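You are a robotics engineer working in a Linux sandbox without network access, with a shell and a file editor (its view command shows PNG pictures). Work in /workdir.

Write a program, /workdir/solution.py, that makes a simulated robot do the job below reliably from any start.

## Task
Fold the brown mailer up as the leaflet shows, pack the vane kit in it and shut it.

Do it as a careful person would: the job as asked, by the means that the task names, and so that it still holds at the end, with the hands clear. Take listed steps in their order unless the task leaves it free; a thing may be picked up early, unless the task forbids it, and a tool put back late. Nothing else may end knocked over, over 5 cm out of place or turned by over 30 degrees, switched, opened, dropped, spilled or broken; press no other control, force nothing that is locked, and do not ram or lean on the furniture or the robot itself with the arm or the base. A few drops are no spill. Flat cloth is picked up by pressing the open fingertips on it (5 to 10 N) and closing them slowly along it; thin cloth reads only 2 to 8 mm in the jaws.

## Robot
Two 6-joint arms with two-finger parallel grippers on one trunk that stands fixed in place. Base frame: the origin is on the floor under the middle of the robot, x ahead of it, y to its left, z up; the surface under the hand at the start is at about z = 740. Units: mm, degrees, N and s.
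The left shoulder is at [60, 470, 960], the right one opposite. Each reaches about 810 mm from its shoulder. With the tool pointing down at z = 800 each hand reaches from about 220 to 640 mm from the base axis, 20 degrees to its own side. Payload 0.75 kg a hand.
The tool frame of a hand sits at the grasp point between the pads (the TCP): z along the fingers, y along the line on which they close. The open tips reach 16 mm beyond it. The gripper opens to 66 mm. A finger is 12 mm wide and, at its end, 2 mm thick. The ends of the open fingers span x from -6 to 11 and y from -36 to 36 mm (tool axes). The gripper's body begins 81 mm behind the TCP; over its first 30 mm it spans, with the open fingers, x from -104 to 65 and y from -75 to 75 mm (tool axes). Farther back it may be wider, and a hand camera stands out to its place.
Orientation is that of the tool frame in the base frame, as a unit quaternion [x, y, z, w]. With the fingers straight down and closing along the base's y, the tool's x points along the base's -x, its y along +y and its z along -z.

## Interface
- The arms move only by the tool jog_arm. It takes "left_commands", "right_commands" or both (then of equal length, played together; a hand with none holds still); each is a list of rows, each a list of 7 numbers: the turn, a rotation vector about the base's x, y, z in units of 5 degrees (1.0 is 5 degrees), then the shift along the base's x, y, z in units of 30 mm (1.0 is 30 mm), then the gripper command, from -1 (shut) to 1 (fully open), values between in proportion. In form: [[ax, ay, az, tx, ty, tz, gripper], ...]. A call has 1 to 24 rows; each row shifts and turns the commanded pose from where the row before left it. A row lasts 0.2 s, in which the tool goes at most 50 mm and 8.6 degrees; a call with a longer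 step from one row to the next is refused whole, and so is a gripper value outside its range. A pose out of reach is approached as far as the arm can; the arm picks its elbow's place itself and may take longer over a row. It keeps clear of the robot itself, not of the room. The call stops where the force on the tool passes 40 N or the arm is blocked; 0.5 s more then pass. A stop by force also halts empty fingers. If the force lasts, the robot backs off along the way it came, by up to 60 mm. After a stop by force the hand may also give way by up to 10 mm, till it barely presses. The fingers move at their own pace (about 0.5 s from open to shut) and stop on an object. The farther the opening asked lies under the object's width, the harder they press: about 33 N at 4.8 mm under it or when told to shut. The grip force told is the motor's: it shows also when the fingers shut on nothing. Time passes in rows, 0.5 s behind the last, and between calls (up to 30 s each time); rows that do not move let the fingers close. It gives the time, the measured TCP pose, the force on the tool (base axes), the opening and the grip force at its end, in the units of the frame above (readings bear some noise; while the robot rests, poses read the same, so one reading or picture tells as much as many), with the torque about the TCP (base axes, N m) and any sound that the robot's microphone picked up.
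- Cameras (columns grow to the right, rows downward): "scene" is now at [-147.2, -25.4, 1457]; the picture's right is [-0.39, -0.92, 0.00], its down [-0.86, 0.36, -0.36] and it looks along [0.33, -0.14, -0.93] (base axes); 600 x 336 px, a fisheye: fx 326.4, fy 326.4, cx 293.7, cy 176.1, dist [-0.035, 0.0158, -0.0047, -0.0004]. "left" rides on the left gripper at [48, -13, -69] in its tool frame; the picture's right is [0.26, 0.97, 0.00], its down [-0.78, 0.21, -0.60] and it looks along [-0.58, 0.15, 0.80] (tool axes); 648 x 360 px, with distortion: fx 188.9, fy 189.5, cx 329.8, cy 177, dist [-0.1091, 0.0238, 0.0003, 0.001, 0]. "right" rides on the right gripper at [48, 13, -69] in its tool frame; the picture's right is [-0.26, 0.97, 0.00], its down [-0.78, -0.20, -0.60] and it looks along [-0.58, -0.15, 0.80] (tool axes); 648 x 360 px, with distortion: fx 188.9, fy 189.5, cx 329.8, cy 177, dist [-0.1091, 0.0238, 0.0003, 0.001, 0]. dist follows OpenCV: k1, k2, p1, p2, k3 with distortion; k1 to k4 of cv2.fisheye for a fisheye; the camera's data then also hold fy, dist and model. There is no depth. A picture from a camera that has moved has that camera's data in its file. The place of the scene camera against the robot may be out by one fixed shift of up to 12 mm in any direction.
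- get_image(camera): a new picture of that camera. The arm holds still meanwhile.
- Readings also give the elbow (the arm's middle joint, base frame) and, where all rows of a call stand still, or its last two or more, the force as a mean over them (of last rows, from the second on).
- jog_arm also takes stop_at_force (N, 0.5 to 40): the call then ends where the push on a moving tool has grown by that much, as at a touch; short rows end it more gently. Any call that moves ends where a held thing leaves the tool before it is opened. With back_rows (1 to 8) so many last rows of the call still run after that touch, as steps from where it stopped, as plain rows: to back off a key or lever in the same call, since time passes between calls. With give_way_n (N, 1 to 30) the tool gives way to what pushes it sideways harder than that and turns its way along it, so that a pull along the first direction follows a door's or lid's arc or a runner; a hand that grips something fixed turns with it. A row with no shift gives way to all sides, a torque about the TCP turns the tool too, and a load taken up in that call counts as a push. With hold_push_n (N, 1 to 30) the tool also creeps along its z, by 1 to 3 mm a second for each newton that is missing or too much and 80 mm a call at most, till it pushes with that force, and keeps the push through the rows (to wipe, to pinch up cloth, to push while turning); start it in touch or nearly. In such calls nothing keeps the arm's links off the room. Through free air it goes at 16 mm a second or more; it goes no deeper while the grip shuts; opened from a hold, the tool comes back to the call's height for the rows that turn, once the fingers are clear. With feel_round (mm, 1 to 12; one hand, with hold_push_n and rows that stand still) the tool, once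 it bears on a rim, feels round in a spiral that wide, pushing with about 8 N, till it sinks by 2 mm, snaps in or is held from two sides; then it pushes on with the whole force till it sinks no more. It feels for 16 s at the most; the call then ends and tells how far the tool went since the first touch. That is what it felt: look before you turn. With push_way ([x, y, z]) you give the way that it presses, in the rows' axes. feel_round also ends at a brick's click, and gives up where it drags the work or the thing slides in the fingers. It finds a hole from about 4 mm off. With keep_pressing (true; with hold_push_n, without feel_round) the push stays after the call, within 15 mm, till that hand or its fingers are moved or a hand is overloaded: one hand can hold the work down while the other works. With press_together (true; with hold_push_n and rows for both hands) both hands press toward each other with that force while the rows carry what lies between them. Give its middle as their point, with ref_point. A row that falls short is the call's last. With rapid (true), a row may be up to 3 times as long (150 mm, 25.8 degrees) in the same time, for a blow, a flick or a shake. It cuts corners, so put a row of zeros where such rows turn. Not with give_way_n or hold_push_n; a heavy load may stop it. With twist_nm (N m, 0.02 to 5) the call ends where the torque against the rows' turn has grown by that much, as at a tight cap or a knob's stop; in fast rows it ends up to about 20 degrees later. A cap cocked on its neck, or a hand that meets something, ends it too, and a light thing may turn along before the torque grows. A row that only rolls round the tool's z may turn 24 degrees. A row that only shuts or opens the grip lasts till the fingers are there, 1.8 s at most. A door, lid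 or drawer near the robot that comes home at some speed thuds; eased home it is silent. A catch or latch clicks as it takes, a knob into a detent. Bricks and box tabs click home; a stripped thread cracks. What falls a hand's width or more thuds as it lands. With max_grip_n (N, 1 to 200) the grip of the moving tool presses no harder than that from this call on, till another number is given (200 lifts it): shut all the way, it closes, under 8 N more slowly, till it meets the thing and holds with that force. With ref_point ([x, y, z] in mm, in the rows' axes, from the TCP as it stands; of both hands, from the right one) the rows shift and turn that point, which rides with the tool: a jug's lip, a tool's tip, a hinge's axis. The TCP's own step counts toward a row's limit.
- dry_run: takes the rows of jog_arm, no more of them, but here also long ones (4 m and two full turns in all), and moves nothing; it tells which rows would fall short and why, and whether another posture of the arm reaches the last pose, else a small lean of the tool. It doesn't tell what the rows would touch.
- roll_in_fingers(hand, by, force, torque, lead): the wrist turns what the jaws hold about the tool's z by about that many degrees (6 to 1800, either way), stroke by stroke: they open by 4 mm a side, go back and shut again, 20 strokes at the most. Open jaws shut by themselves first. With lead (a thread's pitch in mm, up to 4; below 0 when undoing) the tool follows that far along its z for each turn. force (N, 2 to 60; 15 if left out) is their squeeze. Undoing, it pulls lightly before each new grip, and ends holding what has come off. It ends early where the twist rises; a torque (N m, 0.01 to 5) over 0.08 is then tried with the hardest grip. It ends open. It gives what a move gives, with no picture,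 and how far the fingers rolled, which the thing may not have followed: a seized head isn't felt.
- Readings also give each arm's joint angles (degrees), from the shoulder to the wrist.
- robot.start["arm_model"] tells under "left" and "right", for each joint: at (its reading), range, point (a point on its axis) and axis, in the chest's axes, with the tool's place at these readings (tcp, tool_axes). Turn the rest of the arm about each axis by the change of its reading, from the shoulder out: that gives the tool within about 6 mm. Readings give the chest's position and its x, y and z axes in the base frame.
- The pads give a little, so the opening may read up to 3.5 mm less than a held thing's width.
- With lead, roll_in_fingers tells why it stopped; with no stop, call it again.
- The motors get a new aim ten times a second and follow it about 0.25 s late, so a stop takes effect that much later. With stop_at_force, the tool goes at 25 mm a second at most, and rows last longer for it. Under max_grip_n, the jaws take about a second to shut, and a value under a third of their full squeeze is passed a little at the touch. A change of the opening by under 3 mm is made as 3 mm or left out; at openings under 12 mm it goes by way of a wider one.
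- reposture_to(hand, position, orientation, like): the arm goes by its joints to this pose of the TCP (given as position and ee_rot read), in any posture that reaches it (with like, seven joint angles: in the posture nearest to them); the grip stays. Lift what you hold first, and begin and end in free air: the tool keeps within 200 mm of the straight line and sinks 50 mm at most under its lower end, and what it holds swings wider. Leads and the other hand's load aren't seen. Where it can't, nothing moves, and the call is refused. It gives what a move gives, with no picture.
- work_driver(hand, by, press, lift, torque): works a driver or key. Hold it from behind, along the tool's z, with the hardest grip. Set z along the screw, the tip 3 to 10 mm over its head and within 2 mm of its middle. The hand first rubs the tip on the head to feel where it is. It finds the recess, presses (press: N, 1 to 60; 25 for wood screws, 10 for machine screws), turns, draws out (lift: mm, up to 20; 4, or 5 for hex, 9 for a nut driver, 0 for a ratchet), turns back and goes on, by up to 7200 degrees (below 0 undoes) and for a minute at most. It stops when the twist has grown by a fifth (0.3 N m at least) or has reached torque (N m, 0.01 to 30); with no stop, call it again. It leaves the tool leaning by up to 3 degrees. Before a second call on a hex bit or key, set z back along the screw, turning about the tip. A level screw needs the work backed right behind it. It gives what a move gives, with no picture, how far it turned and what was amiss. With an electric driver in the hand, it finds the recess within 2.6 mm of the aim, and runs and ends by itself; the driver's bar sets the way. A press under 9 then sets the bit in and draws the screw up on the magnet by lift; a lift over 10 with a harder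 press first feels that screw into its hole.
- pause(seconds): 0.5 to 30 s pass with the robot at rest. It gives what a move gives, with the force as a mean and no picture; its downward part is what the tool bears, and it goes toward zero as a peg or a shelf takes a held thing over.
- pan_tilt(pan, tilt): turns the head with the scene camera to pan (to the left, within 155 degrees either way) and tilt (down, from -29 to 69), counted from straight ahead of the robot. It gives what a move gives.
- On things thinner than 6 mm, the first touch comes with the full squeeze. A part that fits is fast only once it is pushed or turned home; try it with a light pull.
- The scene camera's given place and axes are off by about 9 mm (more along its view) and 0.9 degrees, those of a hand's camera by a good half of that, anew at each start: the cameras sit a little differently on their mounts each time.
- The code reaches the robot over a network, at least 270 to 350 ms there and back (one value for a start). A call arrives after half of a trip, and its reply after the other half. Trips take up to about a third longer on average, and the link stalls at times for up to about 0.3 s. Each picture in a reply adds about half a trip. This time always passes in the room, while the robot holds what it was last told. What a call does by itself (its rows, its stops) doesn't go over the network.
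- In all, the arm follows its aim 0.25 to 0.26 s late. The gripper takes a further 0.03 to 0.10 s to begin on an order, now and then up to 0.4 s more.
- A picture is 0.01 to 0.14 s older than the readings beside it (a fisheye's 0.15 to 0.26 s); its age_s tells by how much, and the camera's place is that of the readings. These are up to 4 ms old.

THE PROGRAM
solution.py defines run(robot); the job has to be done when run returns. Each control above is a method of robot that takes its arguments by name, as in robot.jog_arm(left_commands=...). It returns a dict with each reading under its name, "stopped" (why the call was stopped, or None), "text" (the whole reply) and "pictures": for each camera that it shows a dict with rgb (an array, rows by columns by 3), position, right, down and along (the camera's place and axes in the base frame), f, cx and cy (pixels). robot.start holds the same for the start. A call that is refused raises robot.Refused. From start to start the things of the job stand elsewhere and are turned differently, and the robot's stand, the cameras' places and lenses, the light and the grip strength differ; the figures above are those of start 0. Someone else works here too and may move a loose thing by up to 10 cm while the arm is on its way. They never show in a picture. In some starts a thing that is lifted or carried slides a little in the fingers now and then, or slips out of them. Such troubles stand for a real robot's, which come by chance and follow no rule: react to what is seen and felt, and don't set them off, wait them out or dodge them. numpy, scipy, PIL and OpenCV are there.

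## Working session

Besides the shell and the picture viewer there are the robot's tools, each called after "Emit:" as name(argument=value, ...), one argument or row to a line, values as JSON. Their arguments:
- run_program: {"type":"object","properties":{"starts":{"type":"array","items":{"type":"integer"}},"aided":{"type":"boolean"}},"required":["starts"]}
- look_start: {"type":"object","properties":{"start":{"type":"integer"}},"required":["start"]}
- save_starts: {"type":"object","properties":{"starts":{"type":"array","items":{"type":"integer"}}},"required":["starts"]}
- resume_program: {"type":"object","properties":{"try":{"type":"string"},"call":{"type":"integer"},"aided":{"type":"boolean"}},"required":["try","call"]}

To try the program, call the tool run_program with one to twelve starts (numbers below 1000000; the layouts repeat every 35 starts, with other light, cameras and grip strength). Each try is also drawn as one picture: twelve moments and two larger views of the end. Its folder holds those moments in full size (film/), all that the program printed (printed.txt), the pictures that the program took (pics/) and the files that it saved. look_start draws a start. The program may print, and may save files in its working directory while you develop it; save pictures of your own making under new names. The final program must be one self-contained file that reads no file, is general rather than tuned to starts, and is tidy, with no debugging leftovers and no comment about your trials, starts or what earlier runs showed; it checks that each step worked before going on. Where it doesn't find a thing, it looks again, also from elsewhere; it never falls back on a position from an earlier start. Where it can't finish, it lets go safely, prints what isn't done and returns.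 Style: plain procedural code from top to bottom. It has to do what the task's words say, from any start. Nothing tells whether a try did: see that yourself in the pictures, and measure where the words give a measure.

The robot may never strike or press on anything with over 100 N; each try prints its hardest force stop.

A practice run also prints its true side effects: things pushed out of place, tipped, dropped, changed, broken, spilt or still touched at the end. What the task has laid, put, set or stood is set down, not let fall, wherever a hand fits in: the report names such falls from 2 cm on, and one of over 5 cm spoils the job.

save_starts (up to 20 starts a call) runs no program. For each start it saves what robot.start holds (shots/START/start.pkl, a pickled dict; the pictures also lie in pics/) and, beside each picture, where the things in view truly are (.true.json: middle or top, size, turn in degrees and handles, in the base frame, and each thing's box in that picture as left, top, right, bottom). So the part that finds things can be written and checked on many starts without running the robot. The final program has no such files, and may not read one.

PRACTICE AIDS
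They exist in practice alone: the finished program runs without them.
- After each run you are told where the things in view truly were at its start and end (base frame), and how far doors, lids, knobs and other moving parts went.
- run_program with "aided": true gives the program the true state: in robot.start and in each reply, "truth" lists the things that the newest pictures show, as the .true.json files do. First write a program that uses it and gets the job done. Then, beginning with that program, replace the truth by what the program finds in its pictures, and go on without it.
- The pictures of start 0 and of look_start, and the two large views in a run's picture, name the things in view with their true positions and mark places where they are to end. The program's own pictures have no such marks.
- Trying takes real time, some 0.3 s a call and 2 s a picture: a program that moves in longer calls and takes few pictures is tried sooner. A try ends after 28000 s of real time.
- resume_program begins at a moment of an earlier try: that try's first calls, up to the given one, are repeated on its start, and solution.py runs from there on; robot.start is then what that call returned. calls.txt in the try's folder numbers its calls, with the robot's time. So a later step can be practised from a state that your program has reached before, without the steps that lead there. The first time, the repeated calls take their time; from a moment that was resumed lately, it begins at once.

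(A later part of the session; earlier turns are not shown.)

Emit:
run_program(
  starts=[105,106,107,109,110,111,112,113,114,115,122,143],
)

```text
start 105: the program ran to its end; ended at 971 s after 476 calls; force stops 0; side effects: none; picture: runs/087_start105/film.png
truly, at the start (base frame, mm): brown mailer middle [328.0, 169.0, 741.0], turned -96.0 degrees; vane kit middle [372.0, -139.0, 753.0], turned -137.0 degrees; brown mailer inside top [332.0, 169.0, 743.0], turned -96.0 degrees; brown mailer left outer wall middle [341.0, 283.0, 741.0], turned to -0.0 degrees (shut 90.0, open 0.0); brown mailer left wall top middle [345.0, 313.0, 741.0], turned to 0.0 degrees (shut 90.0, open 0.0); brown mailer left back ear middle [418.0, 267.0, 741.0], turned to 0.0 degrees (shut 90.0, open 0.0); brown mailer left inner wall middle [348.0, 342.0, 741.0], turned to 0.0 degrees (shut 90.0, open 0.0); brown mailer left front ear middle [263.0, 285.0, 741.0], turned to -0.0 degrees (shut 90.0, open 0.0); brown mailer left lid wing middle [495.0, 247.0, 741.0], turned to 0.0 degrees (shut 90.0, open 0.0); brown mailer back wall middle [407.0, 160.0, 741.0], turned to -0.0 degrees (shut 90.0, open 0.0); brown mailer front wall middle [250.0, 178.0, 741.0], turned to 0.0 degrees (shut 90.0, open 0.0); brown mailer right inner wall middle [309.0, -4.0, 741.0], turned to 0.0 degrees (shut 90.0, open 0.0); brown mailer lid middle [484.0, 152.0, 741.0], turned to -0.0 degrees (shut 90.0, open 0.0); brown mailer right wall top middle [312.0, 25.0, 741.0], turned to 0.0 degrees (shut 90.0, open 0.0); brown mailer right outer wall middle [315.0, 55.0, 741.0], turned to -0.0 degrees (shut 90.0, open 0.0); brown mailer right front ear middle [239.0, 71.0, 741.0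], turned to -0.0 degrees (shut 90.0, open 0.0)
truly, at the end (base frame, mm): brown mailer middle [369.0, -12.0, 741.0], turned -91.0 degrees; vane kit middle [371.0, -9.0, 756.0], turned -99.0 degrees; brown mailer right wall top middle [368.0, -97.0, 795.0], turned to 87.5 degrees (shut 90.0, open 0.0); brown mailer left wall top middle [370.0, 73.0, 795.0], turned to 86.2 degrees (shut 90.0, open 0.0); brown mailer right outer wall middle [368.0, -100.0, 768.0], turned to 89.5 degrees (shut 90.0, open 0.0); brown mailer right front ear middle [338.0, -97.0, 767.0], turned to 89.4 degrees (shut 90.0, open 0.0); brown mailer right inner wall middle [368.0, -93.0, 769.0], turned to 91.7 degrees (shut 90.0, open 0.0); brown mailer right lid wing middle [368.0, -88.0, 773.0], turned to 91.1 degrees (shut 90.0, open 0.0); brown mailer right back ear middle [397.0, -97.0, 766.0], turned to 89.5 degrees (shut 90.0, open 0.0); brown mailer left outer wall middle [370.0, 77.0, 768.0], turned to 89.5 degrees (shut 90.0, open 0.0); brown mailer left lid wing middle [370.0, 64.0, 773.0], turned to 94.7 degrees (shut 90.0, open 0.0); brown mailer lid middle [369.0, -12.0, 792.0], turned to 91.3 degrees (shut 90.0, open 0.0); brown mailer front wall middle [316.0, -11.0, 768.0], turned to 89.1 degrees (shut 90.0, open 0.0); brown mailer tuck flap middle [319.0, -11.0, 767.0], turned to 88.3 degrees (shut 90.0, open 0.0); brown mailer back wall middle [421.0, -12.0, 768.0], turned to 91.4 degrees (shut 90.0, open 0.0)
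truly, parts that move: brown mailer left outer wall turns from 90 (shut) to 0 (open) degrees: -0 at the start, -0.1 to 90.5 on the way, 89.5 at the end; brown mailer left wall top turns from 90 (shut) to 0 (open) degrees: 0 at the start, -0.4 to 98.4 on the way, 86.2 at the end; brown mailer left back ear turns from 90 (shut) to 0 (open) degrees: 0 at the start, -27.2 to 172 on the way, 90 at the end; brown mailer left inner wall turns from 90 (shut) to 0 (open) degrees: 0 at the start, 0 to 110.3 on the way, 93 at the end; brown mailer left front ear turns from 90 (shut) to 0 (open) degrees: -0 at the start, -46.5 to 172 on the way, 89.4 at the end; brown mailer left lid wing turns from 90 (shut) to 0 (open) degrees: 0 at the start, -0.4 to 172 on the way, 94.7 at the end; brown mailer back wall turns from 90 (shut) to 0 (open) degrees: -0 at the start, -0 to 146.3 on the way, 91.4 at the end; brown mailer front wall turns from 90 (shut) to 0 (open) degrees: 0 at the start, 0 to 153 on the way, 89.1 at the end
The mailer is folded, packed and shut.

start 106: the program ran to its end; ended at 1154 s after 543 calls; force stops 0; side effects: none; picture: runs/087_start106/film.png
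truly, at the start (base frame, mm): brown mailer middle [231.0, 85.0, 741.0], turned -90.0 degrees; vane kit middle [334.0, -221.0, 753.0], turned -3.0 degrees; brown mailer inside top [235.0, 85.0, 743.0], turned -90.0 degrees; brown mailer right back ear middle [310.0, -22.0, 741.0], turned to 0.0 degrees (shut 90.0, open 0.0); brown mailer right inner wall middle [232.0, -89.0, 741.0], turned to 0.0 degrees (shut 90.0, open 0.0); brown mailer right wall top middle [232.0, -60.0, 741.0], turned to 0.0 degrees (shut 90.0, open 0.0); brown mailer right lid wing middle [389.0, -10.0, 741.0], turned to 0.0 degrees (shut 90.0, open 0.0); brown mailer back wall middle [310.0, 86.0, 741.0], turned to -0.0 degrees (shut 90.0, open 0.0); brown mailer right outer wall middle [232.0, -30.0, 741.0], turned to -0.0 degrees (shut 90.0, open 0.0); brown mailer left back ear middle [308.0, 193.0, 741.0], turned to 0.0 degrees (shut 90.0, open 0.0); brown mailer left outer wall middle [231.0, 200.0, 741.0], turned to -0.0 degrees (shut 90.0, open 0.0); brown mailer front wall middle [153.0, 85.0, 741.0], turned to 0.0 degrees (shut 90.0, open 0.0); brown mailer lid middle [388.0, 86.0, 741.0], turned to -0.0 degrees (shut 90.0, open 0.0); brown mailer left wall top middle [230.0, 230.0, 741.0], turned to 0.0 degrees (shut 90.0, open 0.0); brown mailer left front ear middle [153.0, 192.0, 741.0], turned to -0.0 degrees (shut 90.0, open 0.0); brown mailer left lid wing middle [388.0, 182.0, 741.0], turned to 0.0 degrees (shut 90.0, open 0.0)
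truly, at the end (base frame, mm): brown mailer middle [372.0, -5.0, 741.0], turned -91.0 degrees; vane kit middle [377.0, -6.0, 756.0], turned -99.0 degrees; brown mailer right wall top middle [372.0, -90.0, 795.0], turned to 86.9 degrees (shut 90.0, open 0.0); brown mailer left wall top middle [373.0, 80.0, 795.0], turned to 85.7 degrees (shut 90.0, open 0.0); brown mailer right outer wall middle [372.0, -94.0, 768.0], turned to 89.5 degrees (shut 90.0, open 0.0); brown mailer right front ear middle [341.0, -90.0, 767.0], turned to 89.4 degrees (shut 90.0, open 0.0); brown mailer right inner wall middle [372.0, -87.0, 769.0], turned to 92.3 degrees (shut 90.0, open 0.0); brown mailer left outer wall middle [373.0, 83.0, 768.0], turned to 89.5 degrees (shut 90.0, open 0.0); brown mailer left lid wing middle [374.0, 71.0, 773.0], turned to 91.2 degrees (shut 90.0, open 0.0); brown mailer lid middle [373.0, -5.0, 792.0], turned to 91.3 degrees (shut 90.0, open 0.0); brown mailer front wall middle [320.0, -5.0, 768.0], turned to 89.2 degrees (shut 90.0, open 0.0); brown mailer tuck flap middle [323.0, -5.0, 767.0], turned to 88.2 degrees (shut 90.0, open 0.0); brown mailer back wall middle [424.0, -6.0, 768.0], turned to 91.3 degrees (shut 90.0, open 0.0)
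truly, parts that move: brown mailer right back ear turns from 90 (shut) to 0 (open) degrees: 0 at the start, -22.9 to 172 on the way, 89.5 at the end; brown mailer right inner wall turns from 90 (shut) to 0 (open) degrees: 0 at the start, 0 to 109.9 on the way, 92.3 at the end; brown mailer right wall top turns from 90 (shut) to 0 (open) degrees: 0 at the start, 0 to 99.4 on the way, 86.9 at the end; brown mailer right lid wing turns from 90 (shut) to 0 (open) degrees: 0 at the start, -11 to 172 on the way, 91.2 at the end; brown mailer back wall turns from 90 (shut) to 0 (open) degrees: -0 at the start, -0.1 to 145 on the way, 91.3 at the end; brown mailer right outer wall turns from 90 (shut) to 0 (open) degrees: -0 at the start, -0 to 90.5 on the way, 89.5 at the end; brown mailer left back ear turns from 90 (shut) to 0 (open) degrees: 0 at the start, -23.9 to 172 on the way, 90 at the end; brown mailer left outer wall turns from 90 (shut) to 0 (open) degrees: -0 at the start, -0.1 to 90.5 on the way, 89.5 at the end
The mailer is folded, packed and shut.

start 107: the program ran to its end; ended at 1034 s after 492 calls; force stops 0; side effects: none; picture: runs/087_start107/film.png
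truly, at the start (base frame, mm): brown mailer middle [334.0, 81.0, 741.0], turned -107.0 degrees; vane kit middle [323.0, -170.0, 753.0], turned -27.0 degrees; brown mailer inside top [338.0, 80.0, 743.0], turned -107.0 degrees; brown mailer right inner wall middle [284.0, -86.0, 741.0], turned to 0.0 degrees (shut 90.0, open 0.0); brown mailer right wall top middle [293.0, -58.0, 741.0], turned to 0.0 degrees (shut 90.0, open 0.0); brown mailer right back ear middle [378.0, -44.0, 741.0], turned to 0.0 degrees (shut 90.0, open 0.0); brown mailer right outer wall middle [301.0, -29.0, 741.0], turned to -0.0 degrees (shut 90.0, open 0.0); brown mailer front wall middle [259.0, 104.0, 741.0], turned to 0.0 degrees (shut 90.0, open 0.0); brown mailer right lid wing middle [457.0, -56.0, 741.0], turned to 0.0 degrees (shut 90.0, open 0.0); brown mailer right front ear middle [229.0, 0.0, 741.0], turned to -0.0 degrees (shut 90.0, open 0.0); brown mailer left front ear middle [291.0, 207.0, 741.0], turned to -0.0 degrees (shut 90.0, open 0.0); brown mailer left outer wall middle [367.0, 191.0, 741.0], turned to -0.0 degrees (shut 90.0, open 0.0); brown mailer back wall middle [410.0, 58.0, 741.0], turned to -0.0 degrees (shut 90.0, open 0.0); brown mailer left wall top middle [376.0, 220.0, 741.0], turned to 0.0 degrees (shut 90.0, open 0.0); brown mailer left back ear middle [439.0, 162.0, 741.0], turned to 0.0 degrees (shut 90.0, open 0.0); brown mailer left inner wall middle [384.0, 248.0, 741.0], turned to 0.0 degrees (shut 90.0, open 0.0)
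truly, at the end (base frame, mm): brown mailer middle [371.0, -4.0, 741.0], turned -88.0 degrees; vane kit middle [373.0, -5.0, 756.0], turned -97.0 degrees; brown mailer right wall top middle [374.0, -89.0, 795.0], turned to 85.9 degrees (shut 90.0, open 0.0); brown mailer left wall top middle [367.0, 81.0, 795.0], turned to 86.5 degrees (shut 90.0, open 0.0); brown mailer right front ear middle [344.0, -91.0, 767.0], turned to 89.4 degrees (shut 90.0, open 0.0); brown mailer right outer wall middle [374.0, -93.0, 768.0], turned to 89.5 degrees (shut 90.0, open 0.0); brown mailer right inner wall middle [374.0, -86.0, 769.0], turned to 93.3 degrees (shut 90.0, open 0.0); brown mailer right lid wing middle [374.0, -81.0, 773.0], turned to 91.0 degrees (shut 90.0, open 0.0); brown mailer left outer wall middle [367.0, 84.0, 768.0], turned to 89.5 degrees (shut 90.0, open 0.0); brown mailer right back ear middle [403.0, -88.0, 766.0], turned to 89.5 degrees (shut 90.0, open 0.0); brown mailer left lid wing middle [368.0, 72.0, 773.0], turned to 91.1 degrees (shut 90.0, open 0.0); brown mailer lid middle [371.0, -4.0, 792.0], turned to 91.4 degrees (shut 90.0, open 0.0); brown mailer front wall middle [318.0, -6.0, 768.0], turned to 89.2 degrees (shut 90.0, open 0.0); brown mailer tuck flap middle [321.0, -6.0, 767.0], turned to 88.1 degrees (shut 90.0, open 0.0); leaflet middle [657.0, 202.0, 873.0], turned -74.0 degrees; brown mailer back wall middle [422.0, -2.0, 768.0], turned to 91.3 degrees (shut 90.0, open 0.0)
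truly, parts that move: brown mailer right inner wall turns from 90 (shut) to 0 (open) degrees: 0 at the start, 0 to 107.9 on the way, 93.3 at the end; brown mailer right wall top turns from 90 (shut) to 0 (open) degrees: 0 at the start, 0 to 99.1 on the way, 85.9 at the end; brown mailer right back ear turns from 90 (shut) to 0 (open) degrees: 0 at the start, -24.9 to 172 on the way, 89.5 at the end; brown mailer right outer wall turns from 90 (shut) to 0 (open) degrees: -0 at the start, -0 to 90.5 on the way, 89.5 at the end; brown mailer front wall turns from 90 (shut) to 0 (open) degrees: 0 at the start, 0 to 148.9 on the way, 89.2 at the end; brown mailer right lid wing turns from 90 (shut) to 0 (open) degrees: 0 at the start, -10.1 to 172 on the way, 91 at the end; brown mailer right front ear turns from 90 (shut) to 0 (open) degrees: -0 at the start, -29.5 to 172 on the way, 89.4 at the end; brown mailer left front ear turns from 90 (shut) to 0 (open) degrees: -0 at the start, -29.5 to 172 on the way, 90 at the end
The mailer is folded, packed and shut.

start 109: the program ran to its end; ended at 1035 s after 482 calls; force stops 0; side effects: none; picture: runs/087_start109/film.png
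truly, at the start (base frame, mm): brown mailer middle [290.0, 194.0, 741.0], turned -100.0 degrees; vane kit middle [450.0, -21.0, 753.0], turned 47.0 degrees; brown mailer inside top [294.0, 193.0, 743.0], turned -100.0 degrees; brown mailer right inner wall middle [261.0, 22.0, 741.0], turned to 0.0 degrees (shut 90.0, open 0.0); brown mailer right wall top middle [265.0, 51.0, 741.0], turned to 0.0 degrees (shut 90.0, open 0.0); brown mailer right outer wall middle [270.0, 81.0, 741.0], turned to -0.0 degrees (shut 90.0, open 0.0); brown mailer right back ear middle [348.0, 75.0, 741.0], turned to 0.0 degrees (shut 90.0, open 0.0); brown mailer right front ear middle [195.0, 101.0, 741.0], turned to -0.0 degrees (shut 90.0, open 0.0); brown mailer left inner wall middle [319.0, 366.0, 741.0], turned to 0.0 degrees (shut 90.0, open 0.0); brown mailer left wall top middle [314.0, 337.0, 741.0], turned to 0.0 degrees (shut 90.0, open 0.0); brown mailer left back ear middle [384.0, 287.0, 741.0], turned to 0.0 degrees (shut 90.0, open 0.0); brown mailer right lid wing middle [429.0, 73.0, 741.0], turned to 0.0 degrees (shut 90.0, open 0.0); brown mailer left outer wall middle [309.0, 307.0, 741.0], turned to -0.0 degrees (shut 90.0, open 0.0); brown mailer left lid wing middle [461.0, 262.0, 741.0], turned to 0.0 degrees (shut 90.0, open 0.0); brown mailer back wall middle [368.0, 181.0, 741.0], turned to -0.0 degrees (shut 90.0, open 0.0); brown mailer left front ear middle [231.0, 313.0, 741.0], turned to -0.0 degrees (shut 90.0, open 0.0)
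truly, at the end (base frame, mm): brown mailer middle [379.0, -6.0, 741.0], turned -91.0 degrees; vane kit middle [382.0, -11.0, 756.0], turned 85.0 degrees; brown mailer right wall top middle [378.0, -91.0, 795.0], turned to 86.9 degrees (shut 90.0, open 0.0); brown mailer left wall top middle [381.0, 79.0, 795.0], turned to 86.3 degrees (shut 90.0, open 0.0); brown mailer right outer wall middle [378.0, -95.0, 768.0], turned to 89.5 degrees (shut 90.0, open 0.0); brown mailer right front ear middle [348.0, -91.0, 767.0], turned to 89.4 degrees (shut 90.0, open 0.0); brown mailer left outer wall middle [381.0, 82.0, 768.0], turned to 89.5 degrees (shut 90.0, open 0.0); brown mailer right inner wall middle [378.0, -87.0, 769.0], turned to 92.3 degrees (shut 90.0, open 0.0); brown mailer right lid wing middle [378.0, -83.0, 773.0], turned to 90.6 degrees (shut 90.0, open 0.0); brown mailer left lid wing middle [381.0, 70.0, 773.0], turned to 91.5 degrees (shut 90.0, open 0.0); brown mailer right back ear middle [407.0, -92.0, 766.0], turned to 89.5 degrees (shut 90.0, open 0.0); brown mailer lid middle [380.0, -6.0, 792.0], turned to 91.3 degrees (shut 90.0, open 0.0); brown mailer front wall middle [326.0, -5.0, 768.0], turned to 89.2 degrees (shut 90.0, open 0.0); brown mailer tuck flap middle [329.0, -5.0, 767.0], turned to 88.2 degrees (shut 90.0, open 0.0); brown mailer back wall middle [431.0, -7.0, 768.0], turned to 91.3 degrees (shut 90.0, open 0.0); leaflet middle [728.0, 204.0, 873.0], turned -85.0 degrees
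truly, parts that move: brown mailer right inner wall turns from 90 (shut) to 0 (open) degrees: 0 at the start, 0 to 109.2 on the way, 92.3 at the end; brown mailer right wall top turns from 90 (shut) to 0 (open) degrees: 0 at the start, 0 to 99.4 on the way, 86.9 at the end; brown mailer right outer wall turns from 90 (shut) to 0 (open) degrees: -0 at the start, -0 to 90.5 on the way, 89.5 at the end; brown mailer right back ear turns from 90 (shut) to 0 (open) degrees: 0 at the start, -22.2 to 172 on the way, 89.5 at the end; brown mailer right front ear turns from 90 (shut) to 0 (open) degrees: -0 at the start, -25.4 to 172 on the way, 89.4 at the end; brown mailer left inner wall turns from 90 (shut) to 0 (open) degrees: 0 at the start, 0 to 110.3 on the way, 92.9 at the end; brown mailer left wall top turns from 90 (shut) to 0 (open) degrees: 0 at the start, -0.2 to 95.8 on the way, 86.3 at the end; brown mailer left back ear turns from 90 (shut) to 0 (open) degrees: 0 at the start, -23.4 to 172 on the way, 89.7 at the end
The mailer is folded, packed and shut.

start 110: the program ran to its end; ended at 989 s after 470 calls; force stops 0; side effects: none; picture: runs/087_start110/film.png
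truly, at the start (base frame, mm): brown mailer middle [296.0, 237.0, 741.0], turned -97.0 degrees; vane kit middle [292.0, -147.0, 753.0], turned -160.0 degrees; brown mailer inside top [300.0, 237.0, 743.0], turned -97.0 degrees; brown mailer right inner wall middle [274.0, 64.0, 741.0], turned to 0.0 degrees (shut 90.0, open 0.0); brown mailer right wall top middle [278.0, 93.0, 741.0], turned to 0.0 degrees (shut 90.0, open 0.0); brown mailer right back ear middle [359.0, 120.0, 741.0], turned to 0.0 degrees (shut 90.0, open 0.0); brown mailer right outer wall middle [282.0, 123.0, 741.0], turned to -0.0 degrees (shut 90.0, open 0.0); brown mailer right lid wing middle [440.0, 121.0, 741.0], turned to 0.0 degrees (shut 90.0, open 0.0); brown mailer left inner wall middle [319.0, 410.0, 741.0], turned to 0.0 degrees (shut 90.0, open 0.0); brown mailer left wall top middle [315.0, 381.0, 741.0], turned to 0.0 degrees (shut 90.0, open 0.0); brown mailer left outer wall middle [311.0, 351.0, 741.0], turned to -0.0 degrees (shut 90.0, open 0.0); brown mailer left back ear middle [387.0, 334.0, 741.0], turned to 0.0 degrees (shut 90.0, open 0.0); brown mailer left front ear middle [233.0, 354.0, 741.0], turned to -0.0 degrees (shut 90.0, open 0.0); brown mailer right front ear middle [205.0, 140.0, 741.0], turned to -0.0 degrees (shut 90.0, open 0.0); brown mailer back wall middle [375.0, 227.0, 741.0], turned to -0.0 degrees (shut 90.0, open 0.0); brown mailer left lid wing middle [465.0, 312.0, 741.0], turned to 0.0 degrees (shut 90.0, open 0.0)
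truly, at the end (base frame, mm): brown mailer middle [380.0, 1.0, 741.0], turned -88.0 degrees; vane kit middle [382.0, 0.0, 756.0], turned 85.0 degrees; brown mailer left wall top middle [377.0, 86.0, 795.0], turned to 85.7 degrees (shut 90.0, open 0.0); brown mailer right wall top middle [383.0, -84.0, 795.0], turned to 87.5 degrees (shut 90.0, open 0.0); brown mailer left outer wall middle [377.0, 89.0, 768.0], turned to 89.5 degrees (shut 90.0, open 0.0); brown mailer right front ear middle [353.0, -85.0, 767.0], turned to 89.4 degrees (shut 90.0, open 0.0); brown mailer right outer wall middle [384.0, -88.0, 768.0], turned to 89.5 degrees (shut 90.0, open 0.0); brown mailer left lid wing middle [378.0, 77.0, 773.0], turned to 91.2 degrees (shut 90.0, open 0.0); brown mailer right inner wall middle [383.0, -81.0, 769.0], turned to 91.8 degrees (shut 90.0, open 0.0); brown mailer right lid wing middle [384.0, -76.0, 773.0], turned to 91.4 degrees (shut 90.0, open 0.0); brown mailer right back ear middle [413.0, -83.0, 766.0], turned to 89.5 degrees (shut 90.0, open 0.0); brown mailer lid middle [381.0, 1.0, 792.0], turned to 91.4 degrees (shut 90.0, open 0.0); brown mailer front wall middle [328.0, -1.0, 768.0], turned to 89.3 degrees (shut 90.0, open 0.0); brown mailer tuck flap middle [331.0, -1.0, 767.0], turned to 88.0 degrees (shut 90.0, open 0.0); brown mailer back wall middle [432.0, 3.0, 768.0], turned to 91.1 degrees (shut 90.0, open 0.0)
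truly, parts that move: brown mailer right inner wall turns from 90 (shut) to 0 (open) degrees: 0 at the start, 0 to 110.7 on the way, 91.8 at the end; brown mailer right wall top turns from 90 (shut) to 0 (open) degrees: 0 at the start, 0 to 99.4 on the way, 87.5 at the end; brown mailer right back ear turns from 90 (shut) to 0 (open) degrees: 0 at the start, -29.4 to 172 on the way, 89.5 at the end; brown mailer right outer wall turns from 90 (shut) to 0 (open) degrees: -0 at the start, -0 to 90.5 on the way, 89.5 at the end; brown mailer right lid wing turns from 90 (shut) to 0 (open) degrees: 0 at the start, -11.6 to 172 on the way, 91.4 at the end; brown mailer left inner wall turns from 90 (shut) to 0 (open) degrees: 0 at the start, 0 to 110.3 on the way, 93.5 at the end; brown mailer left wall top turns from 90 (shut) to 0 (open) degrees: 0 at the start, -0.3 to 98.2 on the way, 85.7 at the end; brown mailer left outer wall turns from 90 (shut) to 0 (open) degrees: -0 at the start, -0.1 to 90.5 on the way, 89.5 at the end
The mailer is folded, packed and shut.

start 111: the program ran to its end; ended at 696 s after 336 calls; force stops 0; side effects: none; picture: runs/087_start111/film.png
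truly, at the start (base frame, mm): brown mailer middle [320.0, 171.0, 741.0], turned -94.0 degrees; vane kit middle [383.0, -142.0, 753.0], turned -114.0 degrees; brown mailer inside top [324.0, 171.0, 743.0], turned -94.0 degrees; brown mailer left inner wall middle [332.0, 345.0, 741.0], turned to 0.0 degrees (shut 90.0, open 0.0); brown mailer left wall top middle [330.0, 316.0, 741.0], turned to 0.0 degrees (shut 90.0, open 0.0); brown mailer left outer wall middle [328.0, 286.0, 741.0], turned to -0.0 degrees (shut 90.0, open 0.0); brown mailer left back ear middle [405.0, 274.0, 741.0], turned to 0.0 degrees (shut 90.0, open 0.0); brown mailer left front ear middle [250.0, 284.0, 741.0], turned to -0.0 degrees (shut 90.0, open 0.0); brown mailer left lid wing middle [484.0, 257.0, 741.0], turned to 0.0 degrees (shut 90.0, open 0.0); brown mailer right inner wall middle [309.0, -3.0, 741.0], turned to 0.0 degrees (shut 90.0, open 0.0); brown mailer right wall top middle [311.0, 27.0, 741.0], turned to 0.0 degrees (shut 90.0, open 0.0); brown mailer right outer wall middle [313.0, 56.0, 741.0], turned to -0.0 degrees (shut 90.0, open 0.0); brown mailer back wall middle [399.0, 166.0, 741.0], turned to -0.0 degrees (shut 90.0, open 0.0); brown mailer right front ear middle [236.0, 69.0, 741.0], turned to -0.0 degrees (shut 90.0, open 0.0); brown mailer right back ear middle [391.0, 59.0, 741.0], turned to 0.0 degrees (shut 90.0, open 0.0); brown mailer lid middle [477.0, 161.0, 741.0], turned to -0.0 degrees (shut 90.0, open 0.0)
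truly, at the end (base frame, mm): brown mailer middle [374.0, 1.0, 741.0], turned -90.0 degrees; vane kit middle [467.0, -333.0, 753.0], turned -138.0 degrees; brown mailer inside top [378.0, 1.0, 743.0], turned -90.0 degrees; brown mailer left lid wing middle [436.0, 97.0, 846.0], turned to 0.7 degrees (shut 90.0, open 0.0); brown mailer right lid wing middle [436.0, -96.0, 846.0], turned to -1.1 degrees (shut 90.0, open 0.0); brown mailer right inner wall middle [373.0, -173.0, 743.0], turned to 0.2 degrees (shut 90.0, open 0.0); brown mailer left wall top middle [374.0, 86.0, 796.0], turned to 70.1 degrees (shut 90.0, open 0.0); brown mailer right wall top middle [373.0, -144.0, 742.0], turned to 1.1 degrees (shut 90.0, open 0.0); brown mailer left outer wall middle [374.0, 89.0, 768.0], turned to 89.6 degrees (shut 90.0, open 0.0); brown mailer left front ear middle [344.0, 86.0, 767.0], turned to 89.4 degrees (shut 90.0, open 0.0); brown mailer left inner wall middle [374.0, 81.0, 771.0], turned to 106.2 degrees (shut 90.0, open 0.0); brown mailer right front ear middle [343.0, -84.0, 767.0], turned to 89.7 degrees (shut 90.0, open 0.0); brown mailer right outer wall middle [373.0, -114.0, 742.0], turned to 0.6 degrees (shut 90.0, open 0.0); brown mailer left back ear middle [406.0, 86.0, 769.0], turned to 89.4 degrees (shut 90.0, open 0.0); brown mailer right back ear middle [406.0, -84.0, 769.0], turned to 90.7 degrees (shut 90.0, open 0.0); brown mailer tuck flap middle [442.0, 0.0, 918.0], turned to 0.3 degrees (shut 90.0, open 0.0)
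truly, parts that move: brown mailer left inner wall turns from 90 (shut) to 0 (open) degrees: 0 at the start, 0 to 109.9 on the way, 106.2 at the end; brown mailer left wall top turns from 90 (shut) to 0 (open) degrees: 0 at the start, -0.2 to 91.8 on the way, 70.1 at the end; brown mailer left outer wall turns from 90 (shut) to 0 (open) degrees: -0 at the start, -0.1 to 90.5 on the way, 89.6 at the end; brown mailer left back ear turns from 90 (shut) to 0 (open) degrees: 0 at the start, -25.1 to 172 on the way, 89.4 at the end; brown mailer left front ear turns from 90 (shut) to 0 (open) degrees: -0 at the start, -25.9 to 172 on the way, 89.4 at the end; brown mailer left lid wing turns from 90 (shut) to 0 (open) degrees: 0 at the start, 0 to 0.9 on the way, 0.7 at the end; brown mailer right inner wall turns from 90 (shut) to 0 (open) degrees: 0 at the start, 0 to 0.2 on the way, 0.2 at the end; brown mailer right wall top turns from 90 (shut) to 0 (open) degrees: 0 at the start, 0 to 1.2 on the way, 1.1 at the end
Stopped: the tabs of the left side wall do not click. Not done: the left tabs, the right side wall, the right tabs, packing the kit, the right wing, the left wing, shutting the lid.

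start 112: the program ran to its end; ended at 958 s after 463 calls; force stops 0; side effects: none; picture: runs/087_start112/film.png
truly, at the start (base frame, mm): brown mailer middle [339.0, 241.0, 741.0], turned -85.0 degrees; vane kit middle [461.0, -55.0, 753.0], turned -118.0 degrees; brown mailer inside top [343.0, 241.0, 743.0], turned -85.0 degrees; brown mailer right inner wall middle [352.0, 67.0, 741.0], turned to 0.0 degrees (shut 90.0, open 0.0); brown mailer right wall top middle [350.0, 96.0, 741.0], turned to 0.0 degrees (shut 90.0, open 0.0); brown mailer left outer wall middle [330.0, 355.0, 741.0], turned to -0.0 degrees (shut 90.0, open 0.0); brown mailer left back ear middle [407.0, 354.0, 741.0], turned to 0.0 degrees (shut 90.0, open 0.0); brown mailer right front ear middle [270.0, 127.0, 741.0], turned to -0.0 degrees (shut 90.0, open 0.0); brown mailer left wall top middle [327.0, 385.0, 741.0], turned to 0.0 degrees (shut 90.0, open 0.0); brown mailer right outer wall middle [348.0, 126.0, 741.0], turned to -0.0 degrees (shut 90.0, open 0.0); brown mailer left inner wall middle [325.0, 414.0, 741.0], turned to 0.0 degrees (shut 90.0, open 0.0); brown mailer back wall middle [417.0, 247.0, 741.0], turned to -0.0 degrees (shut 90.0, open 0.0); brown mailer left front ear middle [253.0, 342.0, 741.0], turned to -0.0 degrees (shut 90.0, open 0.0); brown mailer front wall middle [260.0, 235.0, 741.0], turned to -0.0 degrees (shut 90.0, open 0.0); brown mailer left lid wing middle [488.0, 349.0, 741.0], turned to 0.0 degrees (shut 90.0, open 0.0); brown mailer right back ear middle [424.0, 139.0, 741.0], turned to 0.0 degrees (shut 90.0, open 0.0)
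truly, at the end (base frame, mm): vane kit middle [383.0, 2.0, 756.0], turned -92.0 degrees; brown mailer right wall top middle [383.0, -79.0, 795.0], turned to 86.0 degrees (shut 90.0, open 0.0); brown mailer left wall top middle [379.0, 92.0, 795.0], turned to 86.2 degrees (shut 90.0, open 0.0); brown mailer right front ear middle [353.0, -79.0, 767.0], turned to 89.4 degrees (shut 90.0, open 0.0); brown mailer right outer wall middle [383.0, -82.0, 768.0], turned to 89.5 degrees (shut 90.0, open 0.0); brown mailer left outer wall middle [379.0, 95.0, 768.0], turned to 89.5 degrees (shut 90.0, open 0.0); brown mailer right inner wall middle [383.0, -75.0, 769.0], turned to 93.2 degrees (shut 90.0, open 0.0); brown mailer right lid wing middle [384.0, -70.0, 773.0], turned to 91.1 degrees (shut 90.0, open 0.0); brown mailer left lid wing middle [380.0, 83.0, 773.0], turned to 91.1 degrees (shut 90.0, open 0.0); brown mailer right back ear middle [412.0, -78.0, 766.0], turned to 89.5 degrees (shut 90.0, open 0.0); brown mailer lid middle [382.0, 7.0, 792.0], turned to 91.3 degrees (shut 90.0, open 0.0); brown mailer front wall middle [328.0, 5.0, 768.0], turned to 89.2 degrees (shut 90.0, open 0.0); brown mailer tuck flap middle [331.0, 5.0, 767.0], turned to 88.2 degrees (shut 90.0, open 0.0); brown mailer back wall middle [433.0, 8.0, 768.0], turned to 91.3 degrees (shut 90.0, open 0.0)
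truly, parts that move: brown mailer right inner wall turns from 90 (shut) to 0 (open) degrees: 0 at the start, 0 to 108.8 on the way, 93.2 at the end; brown mailer right wall top turns from 90 (shut) to 0 (open) degrees: 0 at the start, 0 to 99.4 on the way, 86 at the end; brown mailer left outer wall turns from 90 (shut) to 0 (open) degrees: -0 at the start, -0 to 90.5 on the way, 89.5 at the end; brown mailer left back ear turns from 90 (shut) to 0 (open) degrees: 0 at the start, -28.4 to 172 on the way, 90.1 at the end; brown mailer right front ear turns from 90 (shut) to 0 (open) degrees: -0 at the start, -32.2 to 172 on the way, 89.4 at the end; brown mailer left wall top turns from 90 (shut) to 0 (open) degrees: 0 at the start, -0.2 to 99 on the way, 86.2 at the end; brown mailer right outer wall turns from 90 (shut) to 0 (open) degrees: -0 at the start, -0 to 90.4 on the way, 89.5 at the end; brown mailer left inner wall turns from 90 (shut) to 0 (open) degrees: 0 at the start, 0 to 110.1 on the way, 93.1 at the end
The mailer is folded, packed and shut.

start 113: the program ran to its end; ended at 1014 s after 467 calls; force stops 0; side effects: none; picture: runs/087_start113/film.png
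truly, at the start (base frame, mm): brown mailer middle [308.0, 133.0, 741.0], turned -65.0 degrees; vane kit middle [412.0, -183.0, 753.0], turned 142.0 degrees; brown mailer inside top [311.0, 135.0, 743.0], turned -65.0 degrees; brown mailer left lid wing middle [409.0, 287.0, 741.0], turned to 0.0 degrees (shut 90.0, open 0.0); brown mailer left back ear middle [332.0, 264.0, 741.0], turned to 0.0 degrees (shut 90.0, open 0.0); brown mailer lid middle [449.0, 200.0, 741.0], turned to -0.0 degrees (shut 90.0, open 0.0); brown mailer back wall middle [379.0, 167.0, 741.0], turned to -0.0 degrees (shut 90.0, open 0.0); brown mailer right inner wall middle [382.0, -24.0, 741.0], turned to 0.0 degrees (shut 90.0, open 0.0); brown mailer right wall top middle [369.0, 2.0, 741.0], turned to 0.0 degrees (shut 90.0, open 0.0); brown mailer left outer wall middle [259.0, 237.0, 741.0], turned to -0.0 degrees (shut 90.0, open 0.0); brown mailer tuck flap middle [516.0, 231.0, 741.0], turned to -0.0 degrees (shut 90.0, open 0.0); brown mailer right outer wall middle [357.0, 29.0, 741.0], turned to -0.0 degrees (shut 90.0, open 0.0); brown mailer left wall top middle [246.0, 264.0, 741.0], turned to 0.0 degrees (shut 90.0, open 0.0); brown mailer right front ear middle [283.0, 3.0, 741.0], turned to -0.0 degrees (shut 90.0, open 0.0); brown mailer left inner wall middle [234.0, 291.0, 741.0], turned to 0.0 degrees (shut 90.0, open 0.0); brown mailer right lid wing middle [491.0, 113.0, 741.0], turned to 0.0 degrees (shut 90.0, open 0.0)
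truly, at the end (base frame, mm): brown mailer middle [387.0, 3.0, 741.0], turned -86.0 degrees; vane kit middle [387.0, 3.0, 756.0], turned 88.0 degrees; brown mailer left wall top middle [381.0, 88.0, 795.0], turned to 85.5 degrees (shut 90.0, open 0.0); brown mailer right wall top middle [394.0, -82.0, 795.0], turned to 86.6 degrees (shut 90.0, open 0.0); brown mailer left outer wall middle [381.0, 91.0, 768.0], turned to 89.5 degrees (shut 90.0, open 0.0); brown mailer right front ear middle [364.0, -84.0, 767.0], turned to 89.4 degrees (shut 90.0, open 0.0); brown mailer right outer wall middle [394.0, -85.0, 768.0], turned to 89.5 degrees (shut 90.0, open 0.0); brown mailer left lid wing middle [382.0, 79.0, 773.0], turned to 91.5 degrees (shut 90.0, open 0.0); brown mailer right inner wall middle [394.0, -78.0, 769.0], turned to 92.6 degrees (shut 90.0, open 0.0); brown mailer right lid wing middle [394.0, -73.0, 773.0], turned to 91.4 degrees (shut 90.0, open 0.0); brown mailer right back ear middle [423.0, -80.0, 766.0], turned to 89.5 degrees (shut 90.0, open 0.0); brown mailer lid middle [388.0, 3.0, 792.0], turned to 91.4 degrees (shut 90.0, open 0.0); brown mailer front wall middle [335.0, -1.0, 768.0], turned to 89.3 degrees (shut 90.0, open 0.0); brown mailer tuck flap middle [338.0, -1.0, 767.0], turned to 88.1 degrees (shut 90.0, open 0.0); brown mailer back wall middle [439.0, 7.0, 768.0], turned to 91.1 degrees (shut 90.0, open 0.0)
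truly, parts that move: brown mailer left lid wing turns from 90 (shut) to 0 (open) degrees: 0 at the start, 0 to 172 on the way, 91.5 at the end; brown mailer left back ear turns from 90 (shut) to 0 (open) degrees: 0 at the start, -29.7 to 172 on the way, 89.7 at the end; brown mailer lid turns from 90 (shut) to 0 (open) degrees: -0 at the start, -39.9 to 91.5 on the way, 91.4 at the end; brown mailer back wall turns from 90 (shut) to 0 (open) degrees: -0 at the start, -0.1 to 147.1 on the way, 91.1 at the end; brown mailer right inner wall turns from 90 (shut) to 0 (open) degrees: 0 at the start, 0 to 109.7 on the way, 92.6 at the end; brown mailer right wall top turns from 90 (shut) to 0 (open) degrees: 0 at the start, -0.3 to 99.4 on the way, 86.6 at the end; brown mailer left outer wall turns from 90 (shut) to 0 (open) degrees: -0 at the start, -0.1 to 90.5 on the way, 89.5 at the end; brown mailer tuck flap turns from 90 (shut) to 0 (open) degrees: -0 at the start, -0 to 125.2 on the way, 88.1 at the end
The mailer is folded, packed and shut.

start 114: the program ran to its end; ended at 974 s after 450 calls; force stops 0; side effects: none; picture: runs/087_start114/film.png
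truly, at the start (base frame, mm): brown mailer middle [349.0, 27.0, 741.0], turned -67.0 degrees; vane kit middle [481.0, -197.0, 753.0], turned -141.0 degrees; brown mailer inside top [352.0, 29.0, 743.0], turned -67.0 degrees; brown mailer left outer wall middle [304.0, 133.0, 741.0], turned to -0.0 degrees (shut 90.0, open 0.0); brown mailer right inner wall middle [416.0, -133.0, 741.0], turned to 0.0 degrees (shut 90.0, open 0.0); brown mailer left back ear middle [378.0, 156.0, 741.0], turned to 0.0 degrees (shut 90.0, open 0.0); brown mailer back wall middle [422.0, 58.0, 741.0], turned to -0.0 degrees (shut 90.0, open 0.0); brown mailer left wall top middle [292.0, 160.0, 741.0], turned to 0.0 degrees (shut 90.0, open 0.0); brown mailer right front ear middle [319.0, -102.0, 741.0], turned to -0.0 degrees (shut 90.0, open 0.0); brown mailer right wall top middle [405.0, -106.0, 741.0], turned to 0.0 degrees (shut 90.0, open 0.0); brown mailer left front ear middle [235.0, 96.0, 741.0], turned to -0.0 degrees (shut 90.0, open 0.0); brown mailer front wall middle [276.0, -4.0, 741.0], turned to 0.0 degrees (shut 90.0, open 0.0); brown mailer left inner wall middle [281.0, 187.0, 741.0], turned to 0.0 degrees (shut 90.0, open 0.0); brown mailer right outer wall middle [393.0, -79.0, 741.0], turned to -0.0 degrees (shut 90.0, open 0.0); brown mailer left lid wing middle [456.0, 177.0, 741.0], turned to 0.0 degrees (shut 90.0, open 0.0); brown mailer lid middle [493.0, 88.0, 741.0], turned to -0.0 degrees (shut 90.0, open 0.0)
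truly, at the end (base frame, mm): brown mailer middle [379.0, -3.0, 741.0], turned -87.0 degrees; vane kit middle [383.0, -7.0, 756.0], turned -91.0 degrees; brown mailer right wall top middle [383.0, -88.0, 795.0], turned to 85.3 degrees (shut 90.0, open 0.0); brown mailer left wall top middle [374.0, 82.0, 795.0], turned to 85.2 degrees (shut 90.0, open 0.0); brown mailer right front ear middle [353.0, -89.0, 767.0], turned to 89.4 degrees (shut 90.0, open 0.0); brown mailer right outer wall middle [383.0, -91.0, 768.0], turned to 89.5 degrees (shut 90.0, open 0.0); brown mailer left outer wall middle [374.0, 86.0, 768.0], turned to 89.5 degrees (shut 90.0, open 0.0); brown mailer right inner wall middle [383.0, -84.0, 769.0], turned to 93.9 degrees (shut 90.0, open 0.0); brown mailer right lid wing middle [383.0, -79.0, 773.0], turned to 91.4 degrees (shut 90.0, open 0.0); brown mailer left lid wing middle [375.0, 74.0, 773.0], turned to 91.5 degrees (shut 90.0, open 0.0); brown mailer right back ear middle [412.0, -86.0, 766.0], turned to 89.5 degrees (shut 90.0, open 0.0); brown mailer lid middle [379.0, -3.0, 792.0], turned to 91.2 degrees (shut 90.0, open 0.0); brown mailer front wall middle [326.0, -5.0, 768.0], turned to 89.1 degrees (shut 90.0, open 0.0); brown mailer tuck flap middle [329.0, -5.0, 767.0], turned to 88.3 degrees (shut 90.0, open 0.0); brown mailer back wall middle [430.0, 0.0, 768.0], turned to 91.3 degrees (shut 90.0, open 0.0)
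truly, parts that move: brown mailer left outer wall turns from 90 (shut) to 0 (open) degrees: -0 at the start, -0.1 to 90.5 on the way, 89.5 at the end; brown mailer right inner wall turns from 90 (shut) to 0 (open) degrees: 0 at the start, 0 to 110.4 on the way, 93.9 at the end; brown mailer left back ear turns from 90 (shut) to 0 (open) degrees: 0 at the start, -23.9 to 172 on the way, 90 at the end; brown mailer back wall turns from 90 (shut) to 0 (open) degrees: -0 at the start, -0 to 145.1 on the way, 91.3 at the end; brown mailer left wall top turns from 90 (shut) to 0 (open) degrees: 0 at the start, -0.2 to 97.8 on the way, 85.2 at the end; brown mailer right front ear turns from 90 (shut) to 0 (open) degrees: -0 at the start, -47.9 to 172 on the way, 89.4 at the end; brown mailer right wall top turns from 90 (shut) to 0 (open) degrees: 0 at the start, 0 to 98.9 on the way, 85.3 at the end; brown mailer left front ear turns from 90 (shut) to 0 (open) degrees: -0 at the start, -47.9 to 172 on the way, 90 at the end
The mailer is folded, packed and shut.

start 115: the program ran to its end; ended at 947 s after 447 calls; force stops 0; side effects: none; picture: runs/087_start115/film.png
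truly, at the start (base frame, mm): brown mailer middle [424.0, 195.0, 741.0], turned -61.0 degrees; vane kit middle [557.0, -49.0, 753.0], turned -82.0 degrees; brown mailer inside top [428.0, 197.0, 743.0], turned -61.0 degrees; brown mailer left wall top middle [354.0, 321.0, 741.0], turned to 0.0 degrees (shut 90.0, open 0.0); brown mailer left outer wall middle [368.0, 295.0, 741.0], turned to -0.0 degrees (shut 90.0, open 0.0); brown mailer left inner wall middle [340.0, 347.0, 741.0], turned to 0.0 degrees (shut 90.0, open 0.0); brown mailer left back ear middle [440.0, 326.0, 741.0], turned to 0.0 degrees (shut 90.0, open 0.0); brown mailer left front ear middle [304.0, 251.0, 741.0], turned to -0.0 degrees (shut 90.0, open 0.0); brown mailer left lid wing middle [515.0, 355.0, 741.0], turned to 0.0 degrees (shut 90.0, open 0.0); brown mailer back wall middle [493.0, 233.0, 741.0], turned to -0.0 degrees (shut 90.0, open 0.0); brown mailer front wall middle [355.0, 156.0, 741.0], turned to 0.0 degrees (shut 90.0, open 0.0); brown mailer lid middle [561.0, 270.0, 741.0], turned to -0.0 degrees (shut 90.0, open 0.0); brown mailer right front ear middle [408.0, 63.0, 741.0], turned to -0.0 degrees (shut 90.0, open 0.0); brown mailer tuck flap middle [625.0, 306.0, 741.0], turned to -0.0 degrees (shut 90.0, open 0.0); brown mailer right back ear middle [544.0, 138.0, 741.0], turned to 0.0 degrees (shut 90.0, open 0.0); brown mailer right outer wall middle [480.0, 94.0, 741.0], turned to -0.0 degrees (shut 90.0, open 0.0)
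truly, at the end (base frame, mm): brown mailer middle [364.0, -15.0, 741.0], turned -85.0 degrees; vane kit middle [366.0, -21.0, 756.0], turned -88.0 degrees; brown mailer right wall top middle [372.0, -99.0, 795.0], turned to 86.8 degrees (shut 90.0, open 0.0); brown mailer right front ear middle [342.0, -102.0, 767.0], turned to 89.4 degrees (shut 90.0, open 0.0); brown mailer right outer wall middle [372.0, -103.0, 768.0], turned to 89.5 degrees (shut 90.0, open 0.0); brown mailer left wall top middle [356.0, 70.0, 795.0], turned to 85.9 degrees (shut 90.0, open 0.0); brown mailer right inner wall middle [372.0, -96.0, 769.0], turned to 92.4 degrees (shut 90.0, open 0.0); brown mailer right lid wing middle [371.0, -90.0, 773.0], turned to 92.1 degrees (shut 90.0, open 0.0); brown mailer right back ear middle [401.0, -96.0, 766.0], turned to 89.5 degrees (shut 90.0, open 0.0); brown mailer left outer wall middle [356.0, 74.0, 768.0], turned to 89.5 degrees (shut 90.0, open 0.0); brown mailer left lid wing middle [357.0, 62.0, 773.0], turned to 91.1 degrees (shut 90.0, open 0.0); brown mailer lid middle [364.0, -14.0, 792.0], turned to 91.2 degrees (shut 90.0, open 0.0); brown mailer front wall middle [311.0, -20.0, 768.0], turned to 89.1 degrees (shut 90.0, open 0.0); brown mailer tuck flap middle [314.0, -19.0, 767.0], turned to 88.3 degrees (shut 90.0, open 0.0); brown mailer back wall middle [416.0, -10.0, 768.0], turned to 91.4 degrees (shut 90.0, open 0.0)
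truly, parts that move: brown mailer left wall top turns from 90 (shut) to 0 (open) degrees: 0 at the start, -0.2 to 90.4 on the way, 85.9 at the end; brown mailer left outer wall turns from 90 (shut) to 0 (open) degrees: -0 at the start, -0.1 to 90.5 on the way, 89.5 at the end; brown mailer left inner wall turns from 90 (shut) to 0 (open) degrees: 0 at the start, 0 to 110.2 on the way, 93.3 at the end; brown mailer left back ear turns from 90 (shut) to 0 (open) degrees: 0 at the start, -22.3 to 172 on the way, 90 at the end; brown mailer left front ear turns from 90 (shut) to 0 (open) degrees: -0 at the start, -35.5 to 172 on the way, 89.4 at the end; brown mailer left lid wing turns from 90 (shut) to 0 (open) degrees: 0 at the start, -2.5 to 172 on the way, 91.1 at the end; brown mailer back wall turns from 90 (shut) to 0 (open) degrees: -0 at the start, -0.1 to 144.4 on the way, 91.4 at the end; brown mailer front wall turns from 90 (shut) to 0 (open) degrees: 0 at the start, 0 to 150.3 on the way, 89.1 at the end
The mailer is folded, packed and shut.

start 122: the program ran to its end; ended at 731 s after 359 calls; force stops 0; side effects: none; picture: runs/087_start122/film.png
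truly, at the start (base frame, mm): brown mailer middle [389.0, 182.0, 741.0], turned -6.0 degrees; vane kit middle [281.0, -64.0, 753.0], turned -124.0 degrees; brown mailer inside top [389.0, 185.0, 743.0], turned -6.0 degrees; brown mailer tuck flap middle [412.0, 410.0, 741.0], turned to -0.0 degrees (shut 90.0, open 0.0); brown mailer lid middle [405.0, 337.0, 741.0], turned to -0.0 degrees (shut 90.0, open 0.0); brown mailer right lid wing middle [501.0, 328.0, 741.0], turned to 0.0 degrees (shut 90.0, open 0.0); brown mailer left front ear middle [274.0, 115.0, 741.0], turned to -0.0 degrees (shut 90.0, open 0.0); brown mailer front wall middle [381.0, 103.0, 741.0], turned to 0.0 degrees (shut 90.0, open 0.0); brown mailer left lid wing middle [309.0, 348.0, 741.0], turned to 0.0 degrees (shut 90.0, open 0.0); brown mailer back wall middle [397.0, 260.0, 741.0], turned to -0.0 degrees (shut 90.0, open 0.0); brown mailer right back ear middle [504.0, 248.0, 741.0], turned to 0.0 degrees (shut 90.0, open 0.0); brown mailer left outer wall middle [275.0, 193.0, 741.0], turned to -0.0 degrees (shut 90.0, open 0.0); brown mailer left wall top middle [245.0, 196.0, 741.0], turned to 0.0 degrees (shut 90.0, open 0.0); brown mailer left back ear middle [290.0, 270.0, 741.0], turned to 0.0 degrees (shut 90.0, open 0.0); brown mailer left inner wall middle [216.0, 199.0, 741.0], turned to 0.0 degrees (shut 90.0, open 0.0); brown mailer right front ear middle [488.0, 93.0, 741.0], turned to -0.0 degrees (shut 90.0, open 0.0)
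truly, at the end (base frame, mm): brown mailer middle [370.0, 5.0, 741.0], turned -90.0 degrees; vane kit middle [462.0, -329.0, 753.0], turned -165.0 degrees; brown mailer inside top [374.0, 5.0, 743.0], turned -90.0 degrees; brown mailer left lid wing middle [431.0, 101.0, 846.0], turned to 0.5 degrees (shut 90.0, open 0.0); brown mailer right lid wing middle [432.0, -91.0, 846.0], turned to -0.6 degrees (shut 90.0, open 0.0); brown mailer right inner wall middle [371.0, -169.0, 743.0], turned to 0.2 degrees (shut 90.0, open 0.0); brown mailer left wall top middle [370.0, 90.0, 796.0], turned to 70.1 degrees (shut 90.0, open 0.0); brown mailer right wall top middle [371.0, -140.0, 742.0], turned to 0.8 degrees (shut 90.0, open 0.0); brown mailer left outer wall middle [370.0, 93.0, 768.0], turned to 89.6 degrees (shut 90.0, open 0.0); brown mailer left front ear middle [340.0, 90.0, 767.0], turned to 89.5 degrees (shut 90.0, open 0.0); brown mailer left inner wall middle [370.0, 85.0, 771.0], turned to 106.1 degrees (shut 90.0, open 0.0); brown mailer right front ear middle [341.0, -81.0, 767.0], turned to 89.8 degrees (shut 90.0, open 0.0); brown mailer right outer wall middle [371.0, -110.0, 742.0], turned to 0.5 degrees (shut 90.0, open 0.0); brown mailer left back ear middle [402.0, 90.0, 769.0], turned to 89.4 degrees (shut 90.0, open 0.0); brown mailer right back ear middle [403.0, -80.0, 769.0], turned to 91.2 degrees (shut 90.0, open 0.0); brown mailer tuck flap middle [437.0, 5.0, 919.0], turned to 0.3 degrees (shut 90.0, open 0.0)
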